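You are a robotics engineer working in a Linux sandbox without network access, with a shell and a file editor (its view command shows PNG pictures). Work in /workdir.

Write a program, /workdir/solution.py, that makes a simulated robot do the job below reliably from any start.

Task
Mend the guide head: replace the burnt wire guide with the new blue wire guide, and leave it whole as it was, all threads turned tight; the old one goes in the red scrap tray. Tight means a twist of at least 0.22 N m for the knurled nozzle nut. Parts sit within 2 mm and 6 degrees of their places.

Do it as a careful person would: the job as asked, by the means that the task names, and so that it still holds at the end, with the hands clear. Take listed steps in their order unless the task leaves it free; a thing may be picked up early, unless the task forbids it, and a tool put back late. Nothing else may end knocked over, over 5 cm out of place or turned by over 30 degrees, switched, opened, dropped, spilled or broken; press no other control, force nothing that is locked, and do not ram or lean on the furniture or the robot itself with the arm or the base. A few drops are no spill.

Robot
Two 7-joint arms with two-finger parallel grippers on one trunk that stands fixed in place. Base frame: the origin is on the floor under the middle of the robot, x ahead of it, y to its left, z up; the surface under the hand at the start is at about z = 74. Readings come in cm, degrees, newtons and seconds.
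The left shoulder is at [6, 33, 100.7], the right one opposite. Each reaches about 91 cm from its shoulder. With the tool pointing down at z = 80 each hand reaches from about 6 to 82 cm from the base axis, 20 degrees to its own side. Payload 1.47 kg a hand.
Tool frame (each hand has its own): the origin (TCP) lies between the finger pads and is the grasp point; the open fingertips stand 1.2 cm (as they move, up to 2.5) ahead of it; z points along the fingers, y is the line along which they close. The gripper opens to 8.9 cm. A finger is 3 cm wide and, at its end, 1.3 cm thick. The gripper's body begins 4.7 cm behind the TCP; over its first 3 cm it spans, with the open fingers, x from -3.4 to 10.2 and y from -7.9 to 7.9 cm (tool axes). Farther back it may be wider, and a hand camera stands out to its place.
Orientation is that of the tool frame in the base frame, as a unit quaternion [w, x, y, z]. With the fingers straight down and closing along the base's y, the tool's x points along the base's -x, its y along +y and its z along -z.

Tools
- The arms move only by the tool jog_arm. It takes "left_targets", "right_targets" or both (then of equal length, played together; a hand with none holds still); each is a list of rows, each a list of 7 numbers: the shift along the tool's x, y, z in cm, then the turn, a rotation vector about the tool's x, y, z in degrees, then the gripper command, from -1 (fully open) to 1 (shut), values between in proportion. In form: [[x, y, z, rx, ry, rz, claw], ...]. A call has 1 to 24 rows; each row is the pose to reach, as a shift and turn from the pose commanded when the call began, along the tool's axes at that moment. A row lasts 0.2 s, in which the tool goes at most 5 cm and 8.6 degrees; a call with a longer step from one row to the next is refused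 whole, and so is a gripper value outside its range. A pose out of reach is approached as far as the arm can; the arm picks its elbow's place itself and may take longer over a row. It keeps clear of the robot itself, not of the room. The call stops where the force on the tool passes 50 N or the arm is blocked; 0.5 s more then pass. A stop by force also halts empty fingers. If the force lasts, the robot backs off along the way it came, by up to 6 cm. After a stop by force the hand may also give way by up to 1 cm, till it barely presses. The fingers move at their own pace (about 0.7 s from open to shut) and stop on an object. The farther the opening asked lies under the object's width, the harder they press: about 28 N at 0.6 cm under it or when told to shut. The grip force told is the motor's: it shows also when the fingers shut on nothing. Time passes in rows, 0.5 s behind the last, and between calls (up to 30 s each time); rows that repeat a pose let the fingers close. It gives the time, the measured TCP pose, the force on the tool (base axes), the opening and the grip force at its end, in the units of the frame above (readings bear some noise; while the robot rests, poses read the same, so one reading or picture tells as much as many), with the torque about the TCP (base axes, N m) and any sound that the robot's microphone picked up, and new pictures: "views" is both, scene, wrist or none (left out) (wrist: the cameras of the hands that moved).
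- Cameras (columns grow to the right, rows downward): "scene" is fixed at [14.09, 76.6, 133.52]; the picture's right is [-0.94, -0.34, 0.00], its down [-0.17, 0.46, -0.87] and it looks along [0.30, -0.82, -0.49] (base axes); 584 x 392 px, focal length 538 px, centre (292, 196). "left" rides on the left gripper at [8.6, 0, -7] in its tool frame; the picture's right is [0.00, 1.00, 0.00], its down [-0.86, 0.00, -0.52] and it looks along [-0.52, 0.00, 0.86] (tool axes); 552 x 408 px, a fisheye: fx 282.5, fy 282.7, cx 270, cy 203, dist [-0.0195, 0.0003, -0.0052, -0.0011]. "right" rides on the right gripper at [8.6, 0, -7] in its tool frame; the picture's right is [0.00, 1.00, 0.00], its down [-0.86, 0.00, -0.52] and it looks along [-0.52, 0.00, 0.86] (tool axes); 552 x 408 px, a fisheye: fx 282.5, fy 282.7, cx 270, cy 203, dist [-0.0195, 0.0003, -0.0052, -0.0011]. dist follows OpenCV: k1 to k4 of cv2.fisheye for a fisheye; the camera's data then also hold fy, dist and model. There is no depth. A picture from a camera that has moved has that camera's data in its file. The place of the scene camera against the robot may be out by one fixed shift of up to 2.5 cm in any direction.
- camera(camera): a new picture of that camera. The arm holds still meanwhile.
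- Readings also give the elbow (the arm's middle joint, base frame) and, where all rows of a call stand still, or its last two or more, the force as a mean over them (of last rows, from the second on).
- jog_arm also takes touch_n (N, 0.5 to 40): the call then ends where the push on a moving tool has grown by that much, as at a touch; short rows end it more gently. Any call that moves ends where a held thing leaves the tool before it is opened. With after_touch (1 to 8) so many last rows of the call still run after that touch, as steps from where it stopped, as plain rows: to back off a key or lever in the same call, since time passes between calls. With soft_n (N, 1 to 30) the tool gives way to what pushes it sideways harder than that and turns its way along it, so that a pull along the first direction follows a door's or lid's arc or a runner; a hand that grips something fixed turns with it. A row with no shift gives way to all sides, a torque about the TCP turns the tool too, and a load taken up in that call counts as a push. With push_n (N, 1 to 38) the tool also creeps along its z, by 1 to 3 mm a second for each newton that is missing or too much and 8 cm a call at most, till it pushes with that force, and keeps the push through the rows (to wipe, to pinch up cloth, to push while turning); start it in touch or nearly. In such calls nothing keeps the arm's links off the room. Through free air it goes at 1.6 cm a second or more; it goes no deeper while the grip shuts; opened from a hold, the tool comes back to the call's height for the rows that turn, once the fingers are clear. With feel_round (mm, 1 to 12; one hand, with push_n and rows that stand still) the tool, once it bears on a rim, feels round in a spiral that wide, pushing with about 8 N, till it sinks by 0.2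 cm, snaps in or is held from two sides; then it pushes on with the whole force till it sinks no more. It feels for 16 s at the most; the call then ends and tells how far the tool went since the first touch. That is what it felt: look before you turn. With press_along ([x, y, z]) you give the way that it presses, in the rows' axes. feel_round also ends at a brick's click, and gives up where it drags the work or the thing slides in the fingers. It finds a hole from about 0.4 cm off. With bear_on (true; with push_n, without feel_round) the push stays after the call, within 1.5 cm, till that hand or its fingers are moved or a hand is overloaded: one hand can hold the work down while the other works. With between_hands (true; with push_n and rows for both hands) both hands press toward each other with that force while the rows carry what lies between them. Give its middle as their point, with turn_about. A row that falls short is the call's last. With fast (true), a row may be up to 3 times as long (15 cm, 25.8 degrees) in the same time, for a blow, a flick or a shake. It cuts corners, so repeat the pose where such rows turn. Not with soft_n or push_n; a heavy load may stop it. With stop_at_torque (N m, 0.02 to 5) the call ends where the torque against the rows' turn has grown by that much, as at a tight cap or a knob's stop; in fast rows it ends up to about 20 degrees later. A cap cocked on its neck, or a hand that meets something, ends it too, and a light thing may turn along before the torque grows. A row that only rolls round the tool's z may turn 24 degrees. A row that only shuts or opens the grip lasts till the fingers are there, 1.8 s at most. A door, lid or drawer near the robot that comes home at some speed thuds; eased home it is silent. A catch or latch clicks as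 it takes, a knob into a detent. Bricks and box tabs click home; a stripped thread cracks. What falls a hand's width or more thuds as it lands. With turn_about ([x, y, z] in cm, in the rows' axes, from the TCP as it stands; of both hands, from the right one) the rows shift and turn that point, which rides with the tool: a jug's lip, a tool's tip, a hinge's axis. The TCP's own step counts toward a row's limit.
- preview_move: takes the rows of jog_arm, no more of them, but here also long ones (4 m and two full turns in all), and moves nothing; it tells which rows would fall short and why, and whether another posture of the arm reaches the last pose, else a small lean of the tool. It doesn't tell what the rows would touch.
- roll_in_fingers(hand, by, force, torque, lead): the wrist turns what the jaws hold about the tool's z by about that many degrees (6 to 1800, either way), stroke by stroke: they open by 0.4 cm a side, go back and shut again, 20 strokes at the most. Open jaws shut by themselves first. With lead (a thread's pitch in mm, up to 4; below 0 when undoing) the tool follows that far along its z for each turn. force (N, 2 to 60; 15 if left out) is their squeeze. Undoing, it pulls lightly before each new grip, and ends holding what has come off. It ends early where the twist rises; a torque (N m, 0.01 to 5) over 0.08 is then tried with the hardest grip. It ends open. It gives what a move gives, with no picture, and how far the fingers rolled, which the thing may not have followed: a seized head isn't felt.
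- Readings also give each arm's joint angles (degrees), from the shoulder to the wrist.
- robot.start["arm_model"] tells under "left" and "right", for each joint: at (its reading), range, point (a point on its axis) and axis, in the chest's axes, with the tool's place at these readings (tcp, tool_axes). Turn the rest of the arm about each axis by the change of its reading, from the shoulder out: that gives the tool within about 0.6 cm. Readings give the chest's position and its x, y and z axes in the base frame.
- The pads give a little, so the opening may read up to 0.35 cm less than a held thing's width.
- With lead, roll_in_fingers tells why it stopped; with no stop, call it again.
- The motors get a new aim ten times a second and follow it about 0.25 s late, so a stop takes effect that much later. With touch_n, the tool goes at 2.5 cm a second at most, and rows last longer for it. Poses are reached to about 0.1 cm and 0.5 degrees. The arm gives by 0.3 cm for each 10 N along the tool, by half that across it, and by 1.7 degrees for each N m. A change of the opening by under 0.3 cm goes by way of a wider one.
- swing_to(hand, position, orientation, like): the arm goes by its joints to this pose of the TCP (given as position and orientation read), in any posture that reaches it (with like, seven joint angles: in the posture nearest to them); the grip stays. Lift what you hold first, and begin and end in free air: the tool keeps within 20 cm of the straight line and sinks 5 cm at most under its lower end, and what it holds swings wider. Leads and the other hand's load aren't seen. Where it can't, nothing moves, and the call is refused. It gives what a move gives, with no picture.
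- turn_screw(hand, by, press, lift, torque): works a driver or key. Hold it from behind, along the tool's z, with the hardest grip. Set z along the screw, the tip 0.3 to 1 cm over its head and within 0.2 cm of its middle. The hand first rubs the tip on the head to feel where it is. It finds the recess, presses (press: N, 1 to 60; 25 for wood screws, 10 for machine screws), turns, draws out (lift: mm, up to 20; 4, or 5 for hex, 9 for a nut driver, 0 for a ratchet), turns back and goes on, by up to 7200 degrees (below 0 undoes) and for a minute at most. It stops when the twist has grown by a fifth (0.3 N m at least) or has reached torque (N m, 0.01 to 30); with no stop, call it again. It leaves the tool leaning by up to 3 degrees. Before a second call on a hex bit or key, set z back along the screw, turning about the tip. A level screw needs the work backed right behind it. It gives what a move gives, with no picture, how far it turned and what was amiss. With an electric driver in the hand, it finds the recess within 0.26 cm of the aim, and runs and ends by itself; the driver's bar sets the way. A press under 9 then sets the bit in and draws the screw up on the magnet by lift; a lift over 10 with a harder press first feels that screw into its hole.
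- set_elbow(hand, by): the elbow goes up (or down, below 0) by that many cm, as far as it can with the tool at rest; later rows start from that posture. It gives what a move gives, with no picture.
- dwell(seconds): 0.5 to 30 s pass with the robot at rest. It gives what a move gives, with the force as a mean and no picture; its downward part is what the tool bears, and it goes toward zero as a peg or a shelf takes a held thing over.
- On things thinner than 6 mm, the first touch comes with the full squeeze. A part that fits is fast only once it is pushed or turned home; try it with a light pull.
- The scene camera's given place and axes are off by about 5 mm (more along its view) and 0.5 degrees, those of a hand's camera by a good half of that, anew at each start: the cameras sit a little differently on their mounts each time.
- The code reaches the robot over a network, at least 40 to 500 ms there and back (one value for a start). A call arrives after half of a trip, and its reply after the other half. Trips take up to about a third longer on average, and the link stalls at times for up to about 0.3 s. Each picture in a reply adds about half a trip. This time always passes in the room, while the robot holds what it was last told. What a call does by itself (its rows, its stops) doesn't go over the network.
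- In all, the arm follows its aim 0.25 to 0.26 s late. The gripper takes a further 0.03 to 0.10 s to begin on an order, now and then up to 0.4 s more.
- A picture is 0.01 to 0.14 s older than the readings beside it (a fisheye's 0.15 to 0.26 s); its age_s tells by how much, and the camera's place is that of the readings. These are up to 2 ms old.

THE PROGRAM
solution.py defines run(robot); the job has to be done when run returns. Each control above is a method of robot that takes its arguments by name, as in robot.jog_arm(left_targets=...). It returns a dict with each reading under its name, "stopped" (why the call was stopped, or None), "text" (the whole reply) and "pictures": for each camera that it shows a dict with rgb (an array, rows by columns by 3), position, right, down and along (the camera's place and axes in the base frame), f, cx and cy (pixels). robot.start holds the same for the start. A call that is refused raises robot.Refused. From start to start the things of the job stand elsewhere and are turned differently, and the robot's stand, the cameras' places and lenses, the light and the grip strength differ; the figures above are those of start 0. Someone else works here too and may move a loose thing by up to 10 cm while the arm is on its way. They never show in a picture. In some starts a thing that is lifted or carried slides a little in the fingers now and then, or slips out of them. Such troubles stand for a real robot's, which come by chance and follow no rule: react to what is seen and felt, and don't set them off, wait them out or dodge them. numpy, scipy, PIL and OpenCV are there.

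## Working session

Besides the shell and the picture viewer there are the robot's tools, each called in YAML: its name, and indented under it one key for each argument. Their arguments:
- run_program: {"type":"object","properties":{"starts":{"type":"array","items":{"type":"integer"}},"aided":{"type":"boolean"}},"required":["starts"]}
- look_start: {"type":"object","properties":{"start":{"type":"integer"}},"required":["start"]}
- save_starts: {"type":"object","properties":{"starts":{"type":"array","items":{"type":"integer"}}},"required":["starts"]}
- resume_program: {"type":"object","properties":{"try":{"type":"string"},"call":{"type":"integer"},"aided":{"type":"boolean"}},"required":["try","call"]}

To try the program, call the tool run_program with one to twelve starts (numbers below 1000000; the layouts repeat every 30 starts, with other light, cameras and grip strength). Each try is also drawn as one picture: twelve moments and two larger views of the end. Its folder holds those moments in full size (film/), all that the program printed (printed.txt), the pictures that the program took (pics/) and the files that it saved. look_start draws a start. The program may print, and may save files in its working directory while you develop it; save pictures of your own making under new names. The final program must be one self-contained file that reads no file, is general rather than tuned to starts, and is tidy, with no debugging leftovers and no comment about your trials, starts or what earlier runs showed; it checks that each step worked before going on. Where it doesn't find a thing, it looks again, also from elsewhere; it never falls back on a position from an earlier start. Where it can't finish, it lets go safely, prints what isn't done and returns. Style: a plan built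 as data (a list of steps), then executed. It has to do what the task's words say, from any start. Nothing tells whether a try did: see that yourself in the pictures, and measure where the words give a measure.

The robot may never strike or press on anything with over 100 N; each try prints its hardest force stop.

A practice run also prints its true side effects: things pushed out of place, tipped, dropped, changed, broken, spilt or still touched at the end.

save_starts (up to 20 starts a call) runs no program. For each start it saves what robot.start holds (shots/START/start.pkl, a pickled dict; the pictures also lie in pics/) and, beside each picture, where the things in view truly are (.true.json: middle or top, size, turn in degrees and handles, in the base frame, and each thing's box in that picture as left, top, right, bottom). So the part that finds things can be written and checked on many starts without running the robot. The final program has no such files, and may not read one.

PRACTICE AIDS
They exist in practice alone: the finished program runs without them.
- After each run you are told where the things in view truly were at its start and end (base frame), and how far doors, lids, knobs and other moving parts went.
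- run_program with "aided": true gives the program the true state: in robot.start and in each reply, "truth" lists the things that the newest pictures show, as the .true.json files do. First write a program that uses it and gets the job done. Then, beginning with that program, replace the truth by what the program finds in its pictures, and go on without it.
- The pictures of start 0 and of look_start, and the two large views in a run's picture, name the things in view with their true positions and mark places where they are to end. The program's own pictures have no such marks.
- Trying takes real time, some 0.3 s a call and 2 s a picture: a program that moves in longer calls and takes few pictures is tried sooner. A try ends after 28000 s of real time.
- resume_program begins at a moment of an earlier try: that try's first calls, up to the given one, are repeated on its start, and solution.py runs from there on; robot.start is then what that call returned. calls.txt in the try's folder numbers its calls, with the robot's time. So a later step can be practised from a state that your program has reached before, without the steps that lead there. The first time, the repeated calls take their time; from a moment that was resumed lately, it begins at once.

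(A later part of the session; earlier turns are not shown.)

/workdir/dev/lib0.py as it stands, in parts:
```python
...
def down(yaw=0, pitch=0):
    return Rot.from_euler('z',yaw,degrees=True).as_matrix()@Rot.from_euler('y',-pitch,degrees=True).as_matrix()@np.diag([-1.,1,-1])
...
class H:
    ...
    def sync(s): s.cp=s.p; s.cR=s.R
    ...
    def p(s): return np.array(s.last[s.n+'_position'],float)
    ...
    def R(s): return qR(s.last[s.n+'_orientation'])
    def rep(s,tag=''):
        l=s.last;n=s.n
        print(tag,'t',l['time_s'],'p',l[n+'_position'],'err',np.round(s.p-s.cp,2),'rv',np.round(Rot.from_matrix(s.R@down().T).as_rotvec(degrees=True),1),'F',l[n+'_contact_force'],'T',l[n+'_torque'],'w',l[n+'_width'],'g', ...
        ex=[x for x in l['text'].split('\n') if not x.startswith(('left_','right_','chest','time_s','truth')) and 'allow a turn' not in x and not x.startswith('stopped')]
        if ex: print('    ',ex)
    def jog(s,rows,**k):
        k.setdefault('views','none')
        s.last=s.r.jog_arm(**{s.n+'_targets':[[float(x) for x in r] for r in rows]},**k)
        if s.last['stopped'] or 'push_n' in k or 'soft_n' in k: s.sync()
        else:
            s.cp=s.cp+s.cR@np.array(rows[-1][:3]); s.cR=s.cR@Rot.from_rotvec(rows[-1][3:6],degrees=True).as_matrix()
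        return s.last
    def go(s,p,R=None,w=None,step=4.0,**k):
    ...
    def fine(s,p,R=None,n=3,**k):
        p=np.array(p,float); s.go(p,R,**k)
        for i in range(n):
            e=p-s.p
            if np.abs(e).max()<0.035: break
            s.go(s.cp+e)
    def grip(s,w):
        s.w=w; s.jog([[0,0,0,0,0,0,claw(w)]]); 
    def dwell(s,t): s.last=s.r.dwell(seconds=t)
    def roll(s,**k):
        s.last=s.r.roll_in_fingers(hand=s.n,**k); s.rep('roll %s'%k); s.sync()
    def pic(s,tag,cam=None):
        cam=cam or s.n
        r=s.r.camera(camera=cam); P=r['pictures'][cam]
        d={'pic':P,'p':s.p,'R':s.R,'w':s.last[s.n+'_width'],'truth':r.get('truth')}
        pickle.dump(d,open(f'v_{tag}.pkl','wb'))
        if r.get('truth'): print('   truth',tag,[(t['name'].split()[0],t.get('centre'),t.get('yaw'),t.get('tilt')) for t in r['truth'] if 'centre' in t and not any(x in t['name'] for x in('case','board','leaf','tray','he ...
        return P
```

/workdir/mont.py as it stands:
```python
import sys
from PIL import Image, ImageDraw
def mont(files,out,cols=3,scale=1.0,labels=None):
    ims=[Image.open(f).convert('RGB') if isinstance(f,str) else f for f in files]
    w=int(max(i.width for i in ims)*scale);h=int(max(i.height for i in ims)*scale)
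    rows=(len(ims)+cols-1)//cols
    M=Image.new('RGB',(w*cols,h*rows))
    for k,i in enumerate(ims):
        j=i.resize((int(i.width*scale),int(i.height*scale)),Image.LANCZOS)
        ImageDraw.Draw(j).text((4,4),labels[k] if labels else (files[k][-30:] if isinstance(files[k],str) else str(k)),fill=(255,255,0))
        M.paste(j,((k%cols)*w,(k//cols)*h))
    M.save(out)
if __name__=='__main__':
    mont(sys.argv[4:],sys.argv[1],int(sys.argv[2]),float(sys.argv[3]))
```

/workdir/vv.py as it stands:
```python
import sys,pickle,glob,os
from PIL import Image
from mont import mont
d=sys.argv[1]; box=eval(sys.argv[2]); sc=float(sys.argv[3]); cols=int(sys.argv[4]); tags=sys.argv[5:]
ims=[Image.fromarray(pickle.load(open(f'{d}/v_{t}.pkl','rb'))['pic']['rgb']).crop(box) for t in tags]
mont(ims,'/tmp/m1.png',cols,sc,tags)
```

resume_program:
  try: "006_start0"
  call: 88
  aided: true

```text
start 0: the program ran to its end; ended at 320 s after 58 calls; force stops 0; side effects: none; picture: runs/007_start0/film.png
truly, at the start (base frame, cm): blue wire guide middle [41.0, 16.8, 76.4], turned -138.0 degrees; jet nozzle middle [33.0, 13.0, 85.3], turned -90.0 degrees; knurled nozzle nut middle [33.0, 13.0, 83.3], turned -90.0 degrees; red scrap tray top [53.6, -1.5, 75.2], turned -2.0 degrees; red scrap tray middle [53.7, -1.5, 76.0], turned -2.0 degrees; guide head middle [33.0, 13.0, 78.9], turned -90.0 degrees; guide kit board middle [37.0, 13.0, 75.4], turned -90.0 degrees; red parts case middle [43.0, -35.5, 74.8], turned 7.0 degrees; blue parts case middle [29.0, -36.0, 74.8], turned -8.0 degrees
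truly, at the end (base frame, cm): blue wire guide middle [41.0, 16.8, 76.4], turned -138.0 degrees; retaining ring middle [31.8, -6.0, 75.5], turned -90.0 degrees; jet nozzle middle [35.9, -0.1, 76.4], turned -90.0 degrees; knurled nozzle nut middle [28.1, 0.1, 76.3], turned -150.0 degrees; burnt wire guide middle [56.9, -1.7, 75.7], turned -85.0 degrees; red scrap tray top [53.7, -1.5, 75.2], turned -2.0 degrees; guide head middle [33.0, 13.0, 78.9], turned -90.0 degrees; guide kit board middle [37.0, 13.0, 75.4], turned -90.0 degrees; red scrap tray middle [53.8, -1.5, 76.0], turned -2.0 degrees; guide head leaflet middle [75.1, 12.5, 87.3], turned -93.0 degrees
truly, parts that move: brown mailer left inner wall turns from 90 (shut) to 0 (open) degrees: 0 at the start, 0 to 0 on the way, 0 at the end; brown mailer left wall top turns from 90 (shut) to 0 (open) degrees: 0 at the start, 0 to 0 on the way, 0 at the end
   truth old_side [('blue', [41.0, 16.8, 76.4], -138.0, 0), ('retaining', [31.8, -6.0, 75.5], -90.0, 0), ('jet', [35.9, -0.1, 76.4], -90.0, 0), ('knurled', [28.1, 0.1, 76.3], -150.0, 0), ('burnt', [33.0, 13.0, 82.8], -90.0, 0)]
at old t 280.7 p [32.99, 13.02, 85.9] err [-0.02  0.   -0.01] rv [-0.1 -0.2 -0.1] F [-0.3, -0.4, 0.1] T [-0.05, -0.03, -0.01] w 3.52 g 0.1 J7 -104.2 stop 
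grip t 281.8 p [33.0, 13.01, 85.89] err [-0.01 -0.01 -0.02] rv [-0.1 -0.2 -0.1] F [1.0, 0.4, -0.1] T [0.0, 0.01, -0.03] w 1.29 g 27.9 J7 -104.2 stop 
   truth old_grip [('blue', [41.0, 16.8, 76.4], -138.0, 0), ('retaining', [31.8, -6.0, 75.5], -90.0, 0), ('jet', [35.9, -0.1, 76.4], -90.0, 0), ('knurled', [28.1, 0.1, 76.3], -150.0, 0), ('burnt', [33.0, 13.0, 82.8], -90.0, 0)]
up t 285.5 p [33.1, 13.11, 87.77] err [ 0.09  0.09 -0.14] rv [ 0.  -0.2 -0.1] F [0.2, 0.5, -0.5] T [-0.02, -0.04, 0.0] w 1.29 g 27.9 J7 -105.3 stop 
   truth old_held [('blue', [41.0, 16.8, 76.4], -138.0, 0), ('retaining', [31.8, -6.0, 75.5], -90.0, 0), ('jet', [35.9, -0.1, 76.4], -90.0, 0), ('knurled', [28.1, 0.1, 76.3], -150.0, 0), ('burnt', [33.0, 13.1, 86.9], -90.0, 0)]
   truth old_held_scene [('blue', [41.0, 16.8, 76.4], -138.0, 0), ('retaining', [31.8, -6.0, 75.5], -90.0, 0), ('jet', [35.9, -0.1, 76.4], -90.0, 0), ('knurled', [28.1, 0.1, 76.3], -150.0, 0), ('burnt', [36.9, -0.8, 96.9], -90.0, 0)]
old down t 296.9 p [53.66, -1.53, 79.75] err [0. 0. 0.] rv [-0.1 -0.2 -0.1] F [-0.5, -0.5, 1.8] T [-0.01, 0.0, -0.02] w 1.29 g 27.7 J7 -128.9 stop stopped in row 11 (right hand): the force on the tool changed by as mu
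   truth tray [('blue', [41.0, 16.8, 76.4], -138.0, 0), ('retaining', [31.8, -6.0, 75.5], -90.0, 0), ('jet', [35.9, -0.1, 76.4], -90.0, 0), ('knurled', [28.1, 0.1, 76.3], -150.0, 0), ('burnt', [56.9, -1.7, 75.7], -85.0, 98)]
   truth empty [('blue', [41.0, 16.8, 76.4], -138.0, 0), ('retaining', [31.8, -6.0, 75.5], -90.0, 0), ('jet', [35.9, -0.1, 76.4], -90.0, 0), ('knurled', [28.1, 0.1, 76.3], -150.0, 0), ('burnt', [56.9, -1.7, 75.7], -85.0, 98)]
   truth empty_top [('blue', [41.0, 16.8, 76.4], -138.0, 0), ('retaining', [31.8, -6.0, 75.5], -90.0, 0), ('jet', [35.9, -0.1, 76.4], -90.0, 0), ('knurled', [28.1, 0.1, 76.3], -150.0, 0), ('burnt', [56.9, -1.7, 75.7], -85.0, 98)]
   truth new_side [('blue', [41.0, 16.8, 76.4], -138.0, 0), ('retaining', [31.8, -6.0, 75.5], -90.0, 0), ('jet', [35.9, -0.1, 76.4], -90.0, 0), ('knurled', [28.1, 0.1, 76.3], -150.0, 0), ('burnt', [56.9, -1.7, 75.7], -85.0, 98)]
```

```bash
cd /workdir; d=$(ls -d runs/* | tail -1); echo $d; grep -v truth $d/printed.txt; tail -2 $d/calls.txt; python3 vv.py $d "(170,130,370,330)" 2.4 3 ring_held ring_board old old_side old_held tray empty empty_top new_side
```

```text
runs/007_start0
at ring t 246.5 p [33.06, 13.1, 85.44] err [0.05 0.06 0.12] rv [0.1 0.1 0.2] F [0.1, -0.7, 0.3] T [0.04, 0.02, 0.0] w 4.44 g 0.1 J7 -104.7 stop 
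grip t 247.7 p [33.08, 13.06, 85.45] err [0.07 0.02 0.13] rv [0.1 0.1 0.2] F [0.3, 0.2, 0.1] T [-0.02, -0.02, 0.0] w 3.21 g 28.3 J7 -104.8 stop 
up t 251.4 p [33.0, 13.02, 87.52] err [-0.01 -0.02  0.2 ] rv [0.1 0.1 0.2] F [0.3, 0.5, -1.2] T [0.02, -0.01, -0.01] w 3.21 g 27.7 J7 -106.0 stop 
ring down t 260.2 p [31.97, -6.0, 77.68] err [0. 0. 0.] rv [0.1 0.1 0.2] F [-0.4, -0.7, -0.3] T [0.0, 0.0, -0.01] w 3.21 g 27.6 J7 -126.8 stop stopped in row 9 (right hand): the force on the tool changed by as muc
at old t 280.7 p [32.99, 13.02, 85.9] err [-0.02  0.   -0.01] rv [-0.1 -0.2 -0.1] F [-0.3, -0.4, 0.1] T [-0.05, -0.03, -0.01] w 3.52 g 0.1 J7 -104.2 stop 
grip t 281.8 p [33.0, 13.01, 85.89] err [-0.01 -0.01 -0.02] rv [-0.1 -0.2 -0.1] F [1.0, 0.4, -0.1] T [0.0, 0.01, -0.03] w 1.29 g 27.9 J7 -104.2 stop 
up t 285.5 p [33.1, 13.11, 87.77] err [ 0.09  0.09 -0.14] rv [ 0.  -0.2 -0.1] F [0.2, 0.5, -0.5] T [-0.02, -0.04, 0.0] w 1.29 g 27.9 J7 -105.3 stop 
old down t 296.9 p [53.66, -1.53, 79.75] err [0. 0. 0.] rv [-0.1 -0.2 -0.1] F [-0.5, -0.5, 1.8] T [-0.01, 0.0, -0.02] w 1.29 g 27.7 J7 -128.9 stop stopped in row 11 (right hand): the force on the tool changed by as mu
145 317.1 s jog_arm
146 320.3 s jog_arm
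```

View /tmp/m1.png

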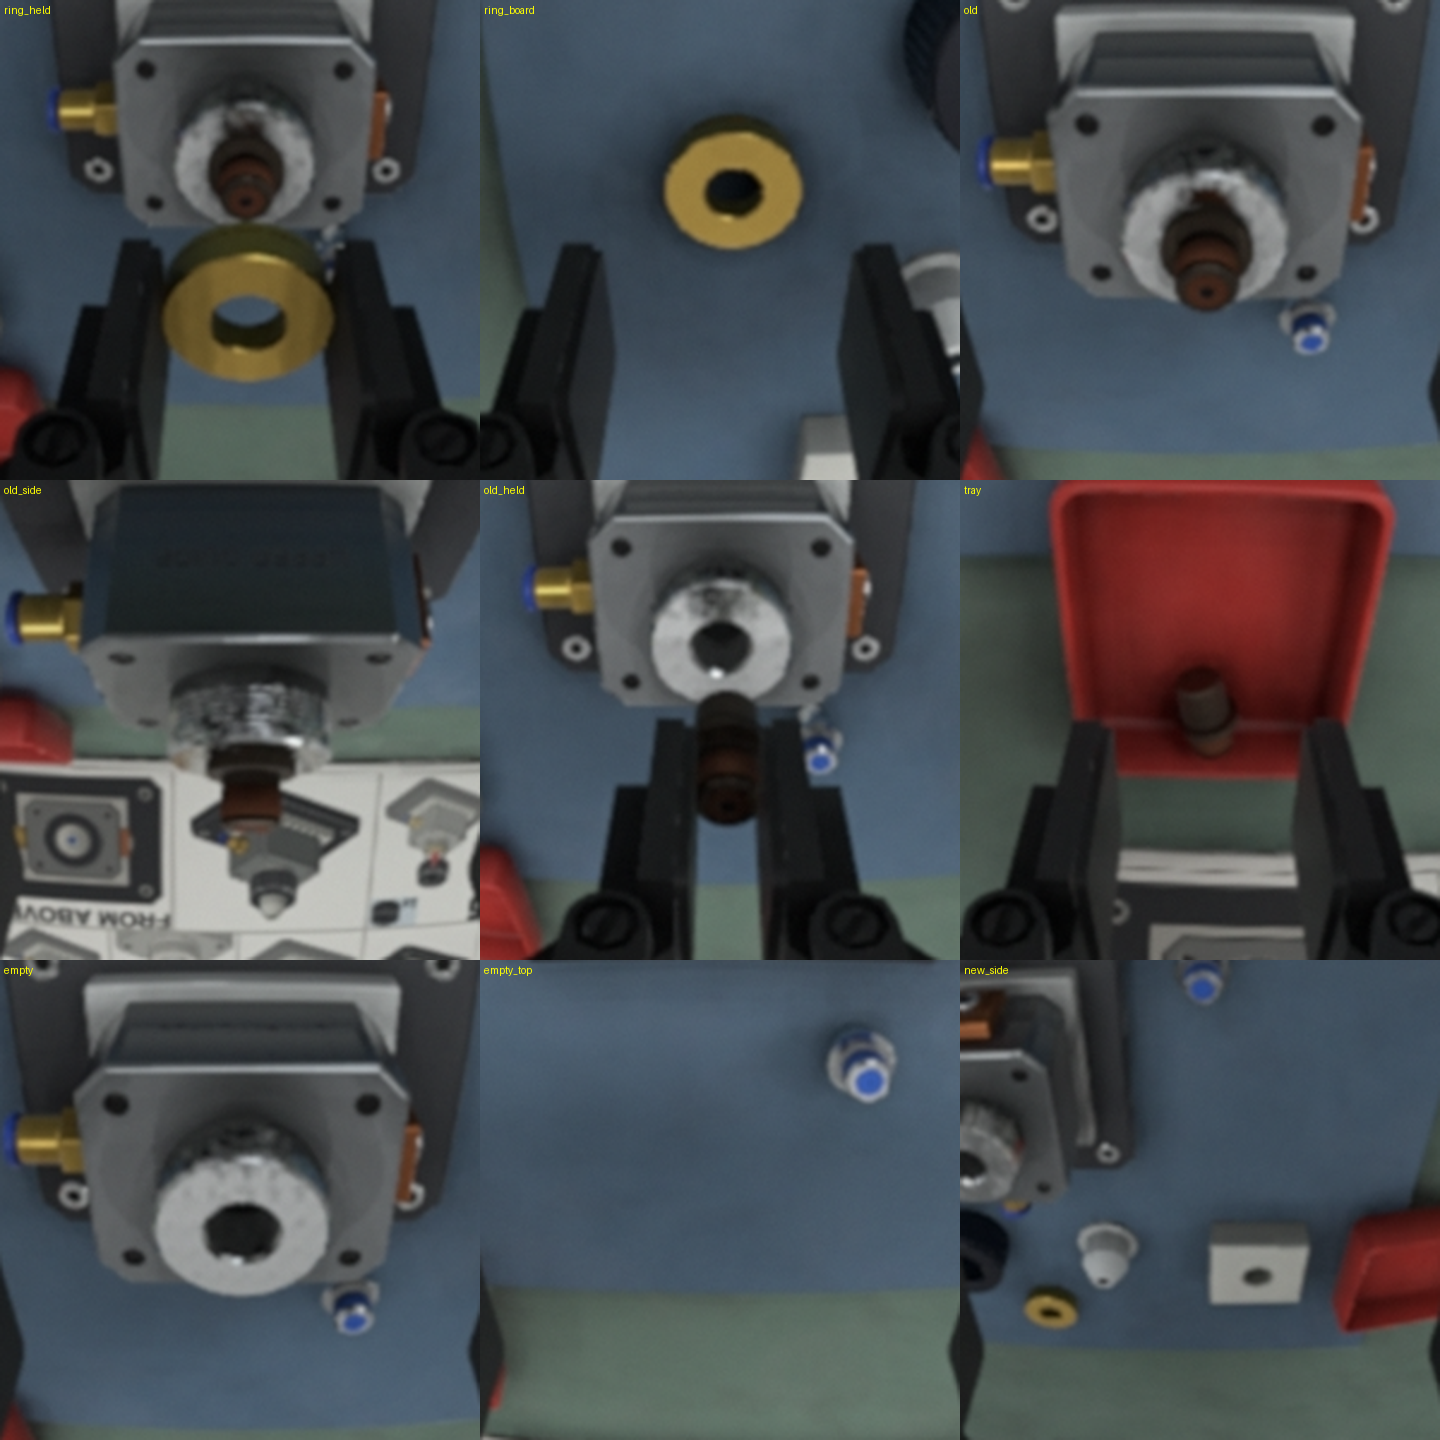

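```bash
cd /workdir/dev && cat > e1.py <<'E'
def pick(h,xy,z,w,tag):
    h.go([*xy,92],down(0),w=w); h.go([*xy,z+3]); h.fine([*xy,z],step=1); h.grip(0); h.rep('grip '+tag); h.go([*xy,92]); h.go([33,13,92]); h.pic(tag+'_held')
def put(h,z,ztop,tag,w):
    h.fine([33,13,ztop],step=2); h.rep('above '+tag); h.pic(tag+'_above')
    h.go(h.cp+[0,0,z-0.4-ztop],step=0.15,touch_n=4); h.rep('in '+tag); h.pic(tag+'_in')
    if w: h.grip(w); h.go([33,13,92]); h.pic(tag+'_done')
def run(robot):
    h=H(robot,'right',w=3.5); 
    pick(h,[41,16.8],79.5,3.5,'new'); put(h,85.9,87.7,'new',3.5)
    pick(h,[31.8,-6.0],77.7,4.5,'ring'); put(h,85.5,87.4,'ring',4.5)
    pick(h,[35.9,-0.1],78.0,4.0,'noz'); put(h,86.9,87.7,'noz',4.0)
    pick(h,[28.1,0.1],77.7,5.6,'nut'); put(h,84.7,89.8,'nut',None)
    h.roll(by=1500,force=15,torque=0.35,lead=1.5); h.pic('tight')
E
cat lib0.py e1.py > ../solution.py
```

```text
(no output)
```

resume_program:
  try: "007_start0"
  call: 146
  aided: true

```text
start 0: the program ran to its end; ended at 482 s after 76 calls; force stops 0; side effects: none; picture: runs/008_start0/film.png
truly, at the start (base frame, cm): blue wire guide middle [41.0, 16.8, 76.4], turned -138.0 degrees; jet nozzle middle [33.0, 13.0, 85.3], turned -90.0 degrees; knurled nozzle nut middle [33.0, 13.0, 83.3], turned -90.0 degrees; red scrap tray top [53.6, -1.5, 75.2], turned -2.0 degrees; red scrap tray middle [53.7, -1.5, 76.0], turned -2.0 degrees; guide head middle [33.0, 13.0, 78.9], turned -90.0 degrees; guide kit board middle [37.0, 13.0, 75.4], turned -90.0 degrees; red parts case middle [43.0, -35.5, 74.8], turned 7.0 degrees; blue parts case middle [29.0, -36.0, 74.8], turned -8.0 degrees
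truly, at the end (base frame, cm): blue wire guide middle [33.0, 13.0, 82.8], turned -138.0 degrees; retaining ring middle [33.0, 13.0, 83.3], turned -95.0 degrees; jet nozzle middle [33.0, 13.0, 85.3], turned -91.0 degrees; knurled nozzle nut middle [33.0, 13.0, 83.3], turned -154.0 degrees; burnt wire guide middle [57.0, -2.4, 75.7], turned -97.0 degrees; red scrap tray top [53.7, -1.5, 75.1], turned -1.0 degrees; guide head middle [33.0, 13.0, 78.9], turned -90.0 degrees; guide kit board middle [37.0, 13.0, 75.4], turned -90.0 degrees; red scrap tray middle [53.9, -1.5, 76.0], turned -1.0 degrees; guide head leaflet middle [75.1, 12.5, 87.3], turned -93.0 degrees
truly, parts that move: brown mailer left inner wall turns from 90 (shut) to 0 (open) degrees: 0 at the start, 0 to 0 on the way, 0 at the end; brown mailer left wall top turns from 90 (shut) to 0 (open) degrees: 0 at the start, 0 to 0 on the way, 0 at the end
', [28.1, 0.1, 76.3], -150.0, 0), ('burnt', [57.0, -2.4, 75.7], -97.0, 98)]
in noz t 383.2 p [33.0, 13.07, 87.01] err [0. 0. 0.] rv [-0.1  0.  -0.2] F [0.8, -0.5, 0.1] T [-0.02, -0.02, -0.03] w 2.39 g 28.1 J7 -109.3 stop stopped in row 9 (right hand): the force on the tool changed by as muc
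   truth noz_in [('blue', [33.0, 13.0, 82.8], -138.0, 0), ('retaining', [33.0, 13.0, 83.3], -95.0, 0), ('jet', [33.0, 13.1, 85.4], -90.0, 4), ('knurled', [28.1, 0.1, 76.3], -150.0, 0), ('burnt', [57.0, -2.4, 75.7], -97.0, 98)]
   truth noz_done [('blue', [33.0, 13.0, 82.8], -138.0, 0), ('retaining', [33.0, 13.0, 83.3], -95.0, 0), ('jet', [33.0, 13.1, 85.3], -90.0, 0), ('knurled', [28.1, 0.1, 76.3], -150.0, 0), ('burnt', [57.0, -2.4, 75.7], -97.0, 98)]
grip nut t 394.3 p [28.09, 0.11, 77.68] err [ 0.08 -0.02 -0.06] rv [ 0.  -0.2  0.3] F [0.0, 0.6, -0.6] T [0.0, 0.01, 0.01] w 4.43 g 28.2 J7 -114.9 stop 
   truth nut_held [('blue', [33.0, 13.0, 82.8], -138.0, 0), ('retaining', [33.0, 13.0, 83.3], -95.0, 0), ('jet', [33.0, 13.1, 85.3], -90.0, 0), ('knurled', [33.0, 13.0, 90.5], -150.0, 0), ('burnt', [57.0, -2.4, 75.7], -97.0, 98)]
above nut t 402.2 p [32.94, 13.04, 89.78] err [-0.07 -0.02 -0.09] rv [ 0.  -0.2  0.3] F [-0.8, 0.2, -1.4] T [-0.01, -0.02, -0.02] w 4.43 g 28.3 J7 -110.3 stop 
   truth nut_above [('blue', [33.0, 13.0, 82.8], -138.0, 0), ('retaining', [33.0, 13.0, 83.3], -95.0, 0), ('jet', [33.0, 13.1, 85.3], -90.0, 0), ('knurled', [33.0, 13.0, 88.4], -150.0, 0), ('burnt', [57.0, -2.4, 75.7], -97.0, 98)]
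in nut t 410.5 p [32.96, 13.02, 85.12] err [0. 0. 0.] rv [ 0.  -0.2  0.3] F [-0.8, 0.2, -0.4] T [-0.04, 0.03, 0.0] w 4.43 g 28.1 J7 -107.8 stop stopped in row 10 (right hand): the force on the tool changed by as mu
   truth nut_in [('blue', [33.0, 13.0, 82.8], -138.0, 0), ('retaining', [33.0, 13.0, 83.3], -95.0, 0), ('jet', [33.0, 13.0, 85.3], -90.0, 0), ('knurled', [33.0, 13.0, 83.7], -150.0, 0), ('burnt', [57.0, -2.4, 75.7], -97.0, 98)]
roll {'by': 1500, 'force': 15, 'torque': 0.35, 'lead': 1.5} t 481.7 p [32.97, 13.01, 84.84] err [ 0.01 -0.01 -0.28] rv [   0.7    0.4 -123.8] F [-0.3, 0.0, -0.4] T [0.02, -0.01, 0.02] w 6.71 g 0.0 J7 11.0 stop the twist at the wrist rose to the torque asked for
     ['fingers rolled: 1079.0', 'strokes: 8']
   truth tight [('blue', [33.0, 13.0, 82.8], -138.0, 0), ('retaining', [33.0, 13.0, 83.3], -95.0, 0), ('jet', [33.0, 13.0, 85.3], -91.0, 0), ('knurled', [33.0, 13.0, 83.3], -154.0, 0), ('burnt', [57.0, -2.4, 75.7], -97.0, 98)]
```

```bash
cd /workdir; d=$(ls -d runs/* | tail -1); echo $d; grep -v truth $d/printed.txt | cut -c1-170; grep -E "truth (new|ring)" $d/printed.txt | cut -c1-130; tail -22 $d/calls.txt | tr '\n' ';'; python3 vv.py $d "(190,170,350,330)" 2.4 4 new_held new_above new_in new_done ring_held ring_above ring_in ring_done noz_held noz_above noz_in noz_done nut_held nut_above nut_in tight
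```

```text
runs/008_start0
grip new t 326.9 p [41.01, 16.78, 79.51] err [-0.08 -0.05  0.  ] rv [ 0.  -0.1  0.3] F [0.3, 0.2, 0.2] T [-0.02, -0.02, 0.0] w 1.29 g 28.3 J7 -112.7 stop 
above new t 335.0 p [33.02, 12.97, 87.71] err [-0.08  0.05 -0.04] rv [ 0.  -0.1  0.3] F [-0.3, -0.9, -0.5] T [0.04, -0.01, -0.03] w 1.29 g 27.9 J7 -111.4 stop 
in new t 338.8 p [33.02, 12.97, 85.89] err [0. 0. 0.] rv [0.1 0.  0.3] F [-0.5, 0.8, 0.0] T [0.05, 0.02, 0.02] w 1.29 g 27.8 J7 -110.5 stop stopped in row 15 (right hand)
grip ring t 351.1 p [31.71, -6.0, 77.72] err [-0.07 -0.07  0.13] rv [-0.1  0.  -0.2] F [0.0, 0.3, -0.2] T [0.03, -0.03, -0.02] w 3.2 g 27.5 J7 -129.7 stop 
above ring t 359.5 p [33.0, 13.06, 87.48] err [-0.01 -0.09  0.19] rv [-0.1  0.  -0.2] F [0.2, -0.7, -0.4] T [-0.01, 0.0, 0.02] w 3.2 g 27.7 J7 -110.3 stop 
in ring t 361.8 p [33.04, 13.12, 86.71] err [0. 0. 0.] rv [-0.1  0.  -0.2] F [-0.7, -0.7, 0.3] T [0.0, -0.02, -0.04] w 3.2 g 27.1 J7 -109.9 stop stopped in row 7 (right h
grip noz t 373.4 p [35.94, -0.08, 78.01] err [ 0.06  0.03 -0.05] rv [-0.1  0.  -0.2] F [-0.5, -0.8, -0.1] T [0.03, -0.03, 0.0] w 2.39 g 28.0 J7 -121.6 stop 
above noz t 380.5 p [33.01, 13.01, 87.67] err [ 0.04 -0.06 -0.04] rv [-0.1  0.  -0.2] F [0.1, 0.8, 0.1] T [0.04, 0.0, 0.05] w 2.39 g 28.5 J7 -109.7 stop 
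in noz t 383.2 p [33.0, 13.07, 87.01] err [0. 0. 0.] rv [-0.1  0.  -0.2] F [0.8, -0.5, 0.1] T [-0.02, -0.02, -0.03] w 2.39 g 28.1 J7 -109.3 stop stopped in row 9 (right h
grip nut t 394.3 p [28.09, 0.11, 77.68] err [ 0.08 -0.02 -0.06] rv [ 0.  -0.2  0.3] F [0.0, 0.6, -0.6] T [0.0, 0.01, 0.01] w 4.43 g 28.2 J7 -114.9 stop 
above nut t 402.2 p [32.94, 13.04, 89.78] err [-0.07 -0.02 -0.09] rv [ 0.  -0.2  0.3] F [-0.8, 0.2, -1.4] T [-0.01, -0.02, -0.02] w 4.43 g 28.3 J7 -110.3 stop 
in nut t 410.5 p [32.96, 13.02, 85.12] err [0. 0. 0.] rv [ 0.  -0.2  0.3] F [-0.8, 0.2, -0.4] T [-0.04, 0.03, 0.0] w 4.43 g 28.1 J7 -107.8 stop stopped in row 10 (right h
roll {'by': 1500, 'force': 15, 'torque': 0.35, 'lead': 1.5} t 481.7 p [32.97, 13.01, 84.84] err [ 0.01 -0.01 -0.28] rv [   0.7    0.4 -123.8] F [-0.3, 0.0, -0.4] T [0.02,
     ['fingers rolled: 1079.0', 'strokes: 8']
   truth new_held [('blue', [32.8, 12.9, 89.0], -138.0, 1), ('retaining', [31.9, -6.0, 75.5], -90.0, 0), ('jet', [35.9, -0.1, 76.4
   truth new_above [('blue', [33.0, 13.0, 84.7], -138.0, 1), ('retaining', [31.9, -6.0, 75.5], -90.0, 0), ('jet', [35.9, -0.1, 76.
   truth new_in [('blue', [33.0, 13.0, 82.9], -138.0, 0), ('retaining', [31.9, -6.0, 75.5], -90.0, 0), ('jet', [35.9, -0.1, 76.4],
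   truth new_done [('blue', [33.0, 13.0, 82.8], -138.0, 0), ('retaining', [31.9, -6.0, 75.5], -90.0, 0), ('jet', [35.9, -0.1, 76.4
   truth ring_held [('blue', [33.0, 13.0, 82.8], -138.0, 0), ('retaining', [32.9, 12.9, 89.9], -90.0, 0), ('jet', [35.9, -0.1, 76.
   truth ring_above [('blue', [33.0, 13.0, 82.8], -138.0, 0), ('retaining', [33.1, 13.1, 85.3], -90.0, 0), ('jet', [35.9, -0.1, 76
   truth ring_in [('blue', [33.0, 13.0, 82.8], -138.0, 0), ('retaining', [33.2, 13.1, 84.5], -90.0, 0), ('jet', [35.9, -0.1, 76.4]
   truth ring_done [('blue', [33.0, 13.0, 82.8], -138.0, 0), ('retaining', [33.2, 13.1, 84.2], -86.0, 31), ('jet', [35.9, -0.1, 76
201 384.5 s jog_arm;202 385.8 s jog_arm;203 385.9 s camera;204 387.7 s jog_arm;205 389.1 s jog_arm;206 390.6 s jog_arm;207 391.7 s jog_arm;208 392.7 s jog_arm;209 394.3 s jog_arm;210 395.9 s jog_arm;211 397.6 s jog_arm;212 397.7 s camera;213 399.1 s jog_arm;214 400.1 s jog_arm;215 401.2 s jog_arm;216 402.2 s jog_arm;217 402.4 s camera;218 407.8 s jog_arm;219 410.5 s jog_arm;220 410.6 s camera;221 481.7 s roll_in_fingers;222 481.9 s camera;
```

View /tmp/m1.png

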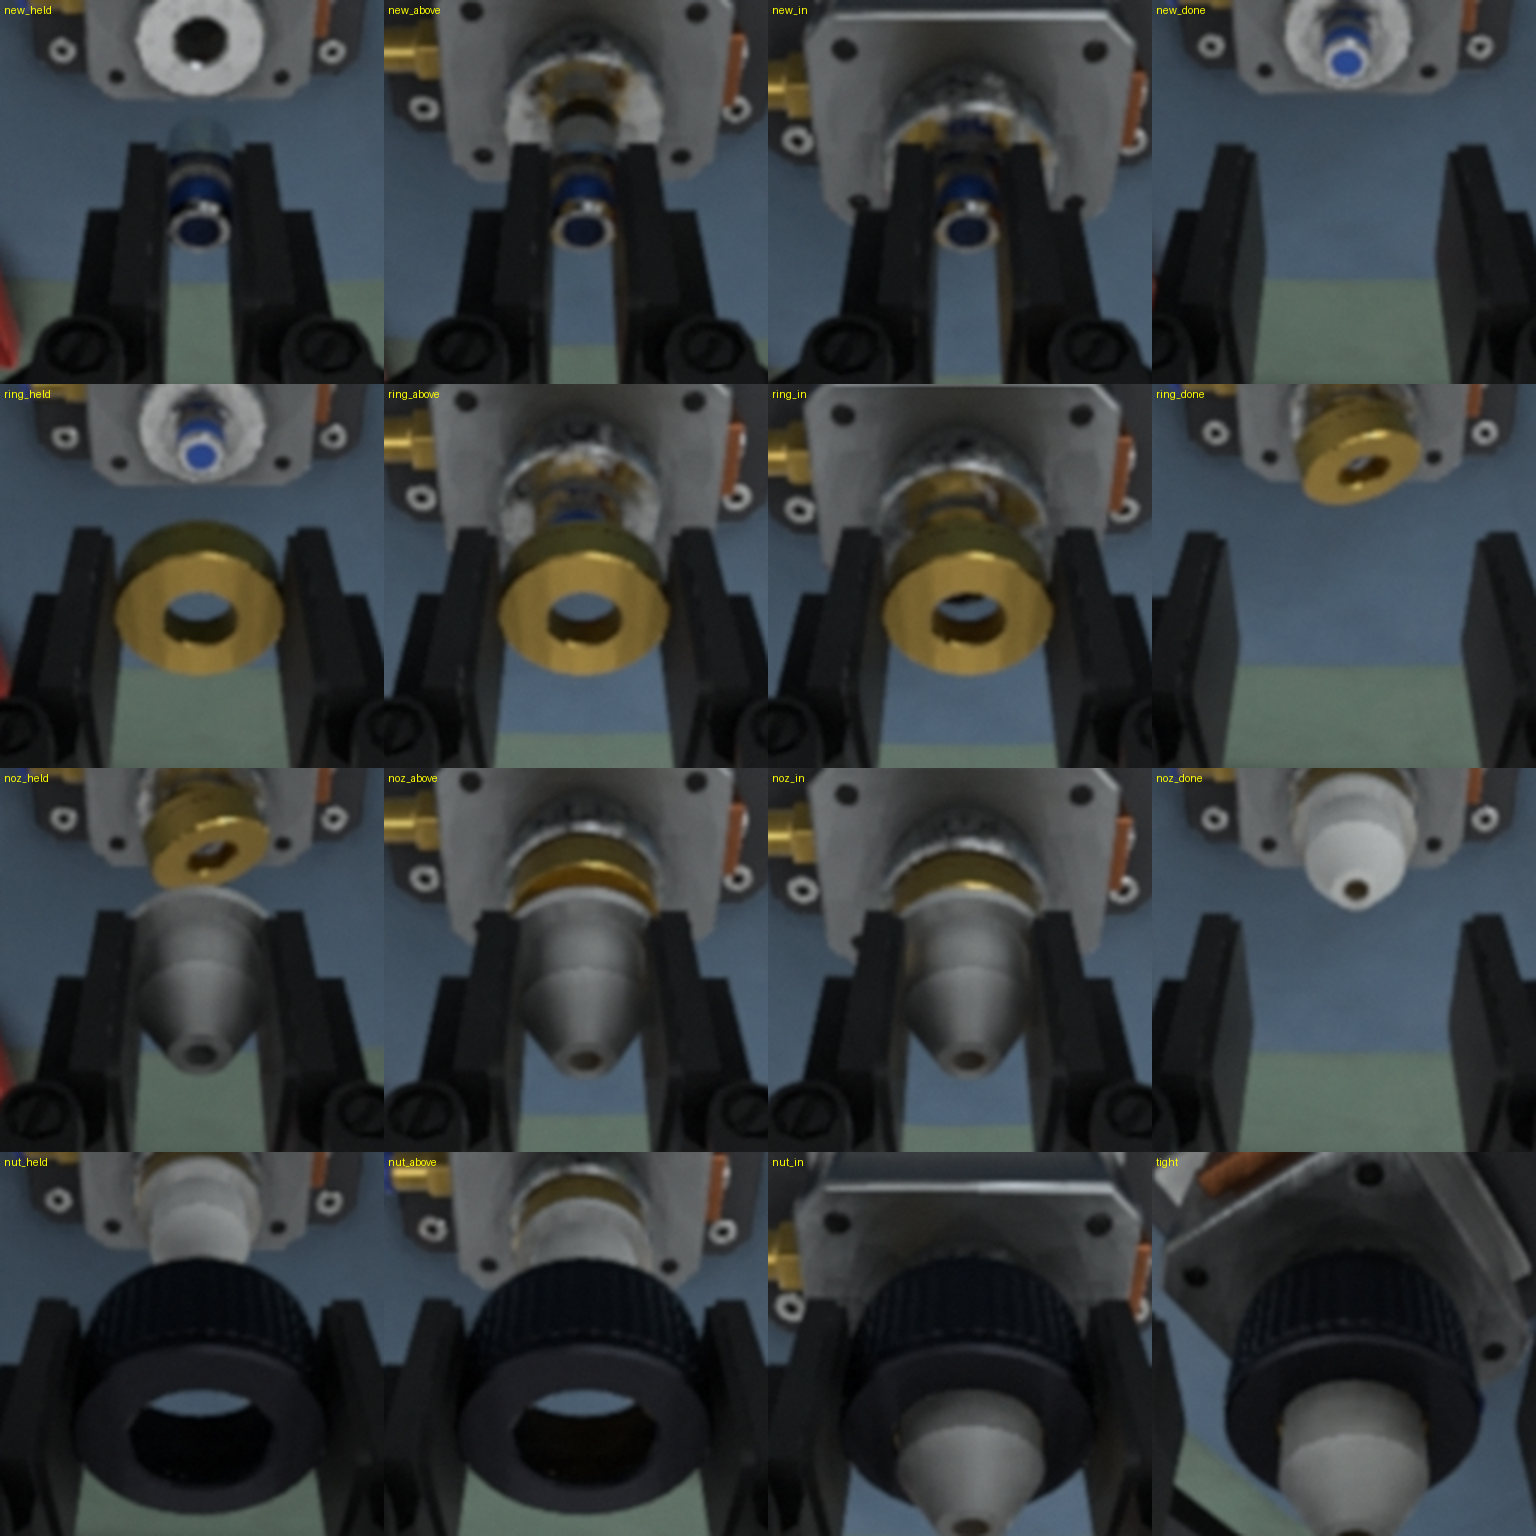

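```bash
cd /workdir/dev && df -h /workdir | tail -1; cat > e2.py <<'E'
LOG=[]
def snap(h,tag,cam=None):
    cam=cam or h.n
    r=h.r.camera(camera=cam); P=dict(r['pictures'][cam]); P['png']=cv2.imencode('.png',P.pop('rgb'))[1]
    T={t['name'].split()[0]:t for t in r.get('truth',[]) if 'centre' in t and not any(x in t['name'] for x in('case','board','leaf'))}
    LOG.append({'tag':tag,'cam':cam,'pic':P,'p':h.p,'R':h.R,'w':h.last[h.n+'_width'],'truth':T})
    KNOWN.update(T)
    return T
KNOWN={}
def go(h,p,R=None,**k):
    h.sync(); h.go(p,R,**k)
    if h.last['stopped'] and 'touch_n' not in k: h.rep('STOP')
def fine(h,p,R,**k):
    go(h,p,R,**k)
    for i in range(3):
        if np.abs(np.array(p)-h.p).max()<0.035 or h.last['stopped']: break
        go(h,p,R)
OFF={'knurled':1.4,'jet':1.6,'retaining':2.2,'burnt':3.1,'blue':3.1}
OPEN={'knurled':5.8,'jet':4.2,'retaining':4.5,'burnt':3.2,'blue':3.2}
class Lost(Exception): pass
def held(h,n,tag):
    T=snap(h,n+'_'+tag)
    if n not in T: print('  ',n,tag,'not seen'); o=None
    else:
        o=h.R.T@(np.array(T[n]['centre'])-h.p)-[0,0,OFF[n]]
        if np.abs(o).max()>0.13 or T[n]['tilt']>1: print('  ',n,tag,'in hand',np.round(o,2),'tilt',T[n]['tilt'],'w',h.last[h.n+'_width'])
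    if o is None or np.linalg.norm(o)>2.5:
        h.dwell(2); snap(h,'lost'); snap(h,'lost','scene'); print('LOST',n,tag,h.p,KNOWN[n]); raise Lost()
    return o
def pick(h,n):
    for k in range(3):
        c=np.array(KNOWN[n]['centre']); go(h,[h.p[0],h.p[1],93],w=OPEN[n]); go(h,[c[0],c[1],93],down(0)); snap(h,n+'_far')
        if np.abs(c-KNOWN[n]['centre']).max()>0.25: print('  MOVED',n,c,KNOWN[n]); continue
        go(h,c+[0,0,OFF[n]+4.0]); snap(h,n+'_near')
        if np.abs(c-KNOWN[n]['centre']).max()>0.25: print('  MOVED2',n,c,KNOWN[n]); continue
        break
    fine(h,c+[0,0,OFF[n]],down(0),step=1.5); snap(h,n+'_at'); h.grip(0); held(h,n,'grip')
def lift(h,n):
    go(h,h.p+[0,0,2.5],step=0.6); held(h,n,'lift'); go(h,[h.p[0],h.p[1],92]); held(h,n,'up')
def park(h,n,xy,z):
    go(h,[*xy,92],down(0)); held(h,n,'carried'); go(h,[*xy,z+OFF[n]+1.2]); held(h,n,'low'); go(h,h.p-[0,0,3],step=0.15,touch_n=3)
    h.grip(OPEN[n]); go(h,h.p+[0,0,5]); snap(h,n+'_parked')
def seat(h,n,c,z,above):
    go(h,[*c[:2],92],down(0)); o=held(h,n,'carried'); t=np.array([c[0],c[1],z+OFF[n]])-h.R@o
    fine(h,t+[0,0,above],down(0),step=2); o=held(h,n,'above'); 
    go(h,h.p-[0,0,above+0.4],step=0.15,touch_n=4); print('  seat',n,np.round(h.p-t,2)); 
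    if h.p[2]-t[2]>(0.7 if n=='knurled' else 0.25):
        h.jog([[0,0,0,0,0,0,1]]*2,push_n=8,feel_round=3); h.rep('feel'); print('  seat',n,np.round(h.p-t,2))
    held(h,n,'in')
    if n!='knurled': h.grip(OPEN[n]); go(h,h.p+[0,0,4]); snap(h,n+'_seated')
def job(robot):
    KNOWN.update({t['name'].split()[0]:t for t in robot.start['truth'] if 'centre' in t and not any(x in t['name'] for x in('case','board','leaf'))})
    c=np.array(KNOWN['jet']['centre'])
    side=1 if c[1]>10 else -1
    h=H(robot,'left' if side>0 else 'right'); o=H(robot,'right' if side>0 else 'left')
    go(o,[28,-side*42,112],down(0))
    h.last=o.last
    go(h,[c[0]+9,c[1]-4,102],down(0)); snap(h,'survey')
    go(h,[c[0],c[1],93],down(0)); snap(h,'cal0')
    go(h,[c[0],c[1]+1,93],down(-90)); snap(h,'cal1')
    go(h,[c[0],c[1],93],down(-175)); snap(h,'cal2')
    go(h,[c[0],c[1]-5,94],down(-90,-20)); snap(h,'cal3')
    go(h,[c[0]+1,c[1],93],down(0,20)); snap(h,'cal4')
    go(h,[c[0],c[1],93],down(0),w=5.8)
    pick(h,'knurled'); h.roll(by=-1500,force=30,torque=1,lead=-1.5); h.w=0; held(h,'knurled','off'); lift(h,'knurled')
    park(h,'knurled',c[:2]+[-6,14],76.3)
    pick(h,'jet'); lift(h,'jet'); park(h,'jet',c[:2]+[7,16],76.4)
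    pick(h,'retaining'); lift(h,'retaining'); park(h,'retaining',c[:2]+[13,9],75.5)
    pick(h,'burnt'); lift(h,'burnt'); go(h,[*KNOWN['red']['centre'][:2],92]); held(h,'burnt','tray'); park(h,'burnt',KNOWN['red']['centre'][:2],77)
    go(h,[h.p[0],h.p[1],92]); go(h,[*c[:2],92]); go(h,[*c[:2],88]); snap(h,'empty')
    pick(h,'blue'); lift(h,'blue'); seat(h,'blue',c,82.85,1.7)
    pick(h,'retaining'); lift(h,'retaining'); seat(h,'retaining',c,83.35,1.7)
    pick(h,'jet'); lift(h,'jet'); seat(h,'jet',c,85.3,0.8)
    pick(h,'knurled'); lift(h,'knurled'); seat(h,'knurled',c,83.3,3.0)
    h.roll(by=1500,force=15,torque=0.35,lead=1.5); go(h,h.p+[0,0,8],w=7); snap(h,'end')
def run(robot):
    try: job(robot)
    except Lost: pass
    finally: pickle.dump(LOG,open('log.pkl','wb'))
E
cat lib0.py e2.py > ../solution.py
```

```text
/dev/vda        252G  1.5G   80G   2% /
```

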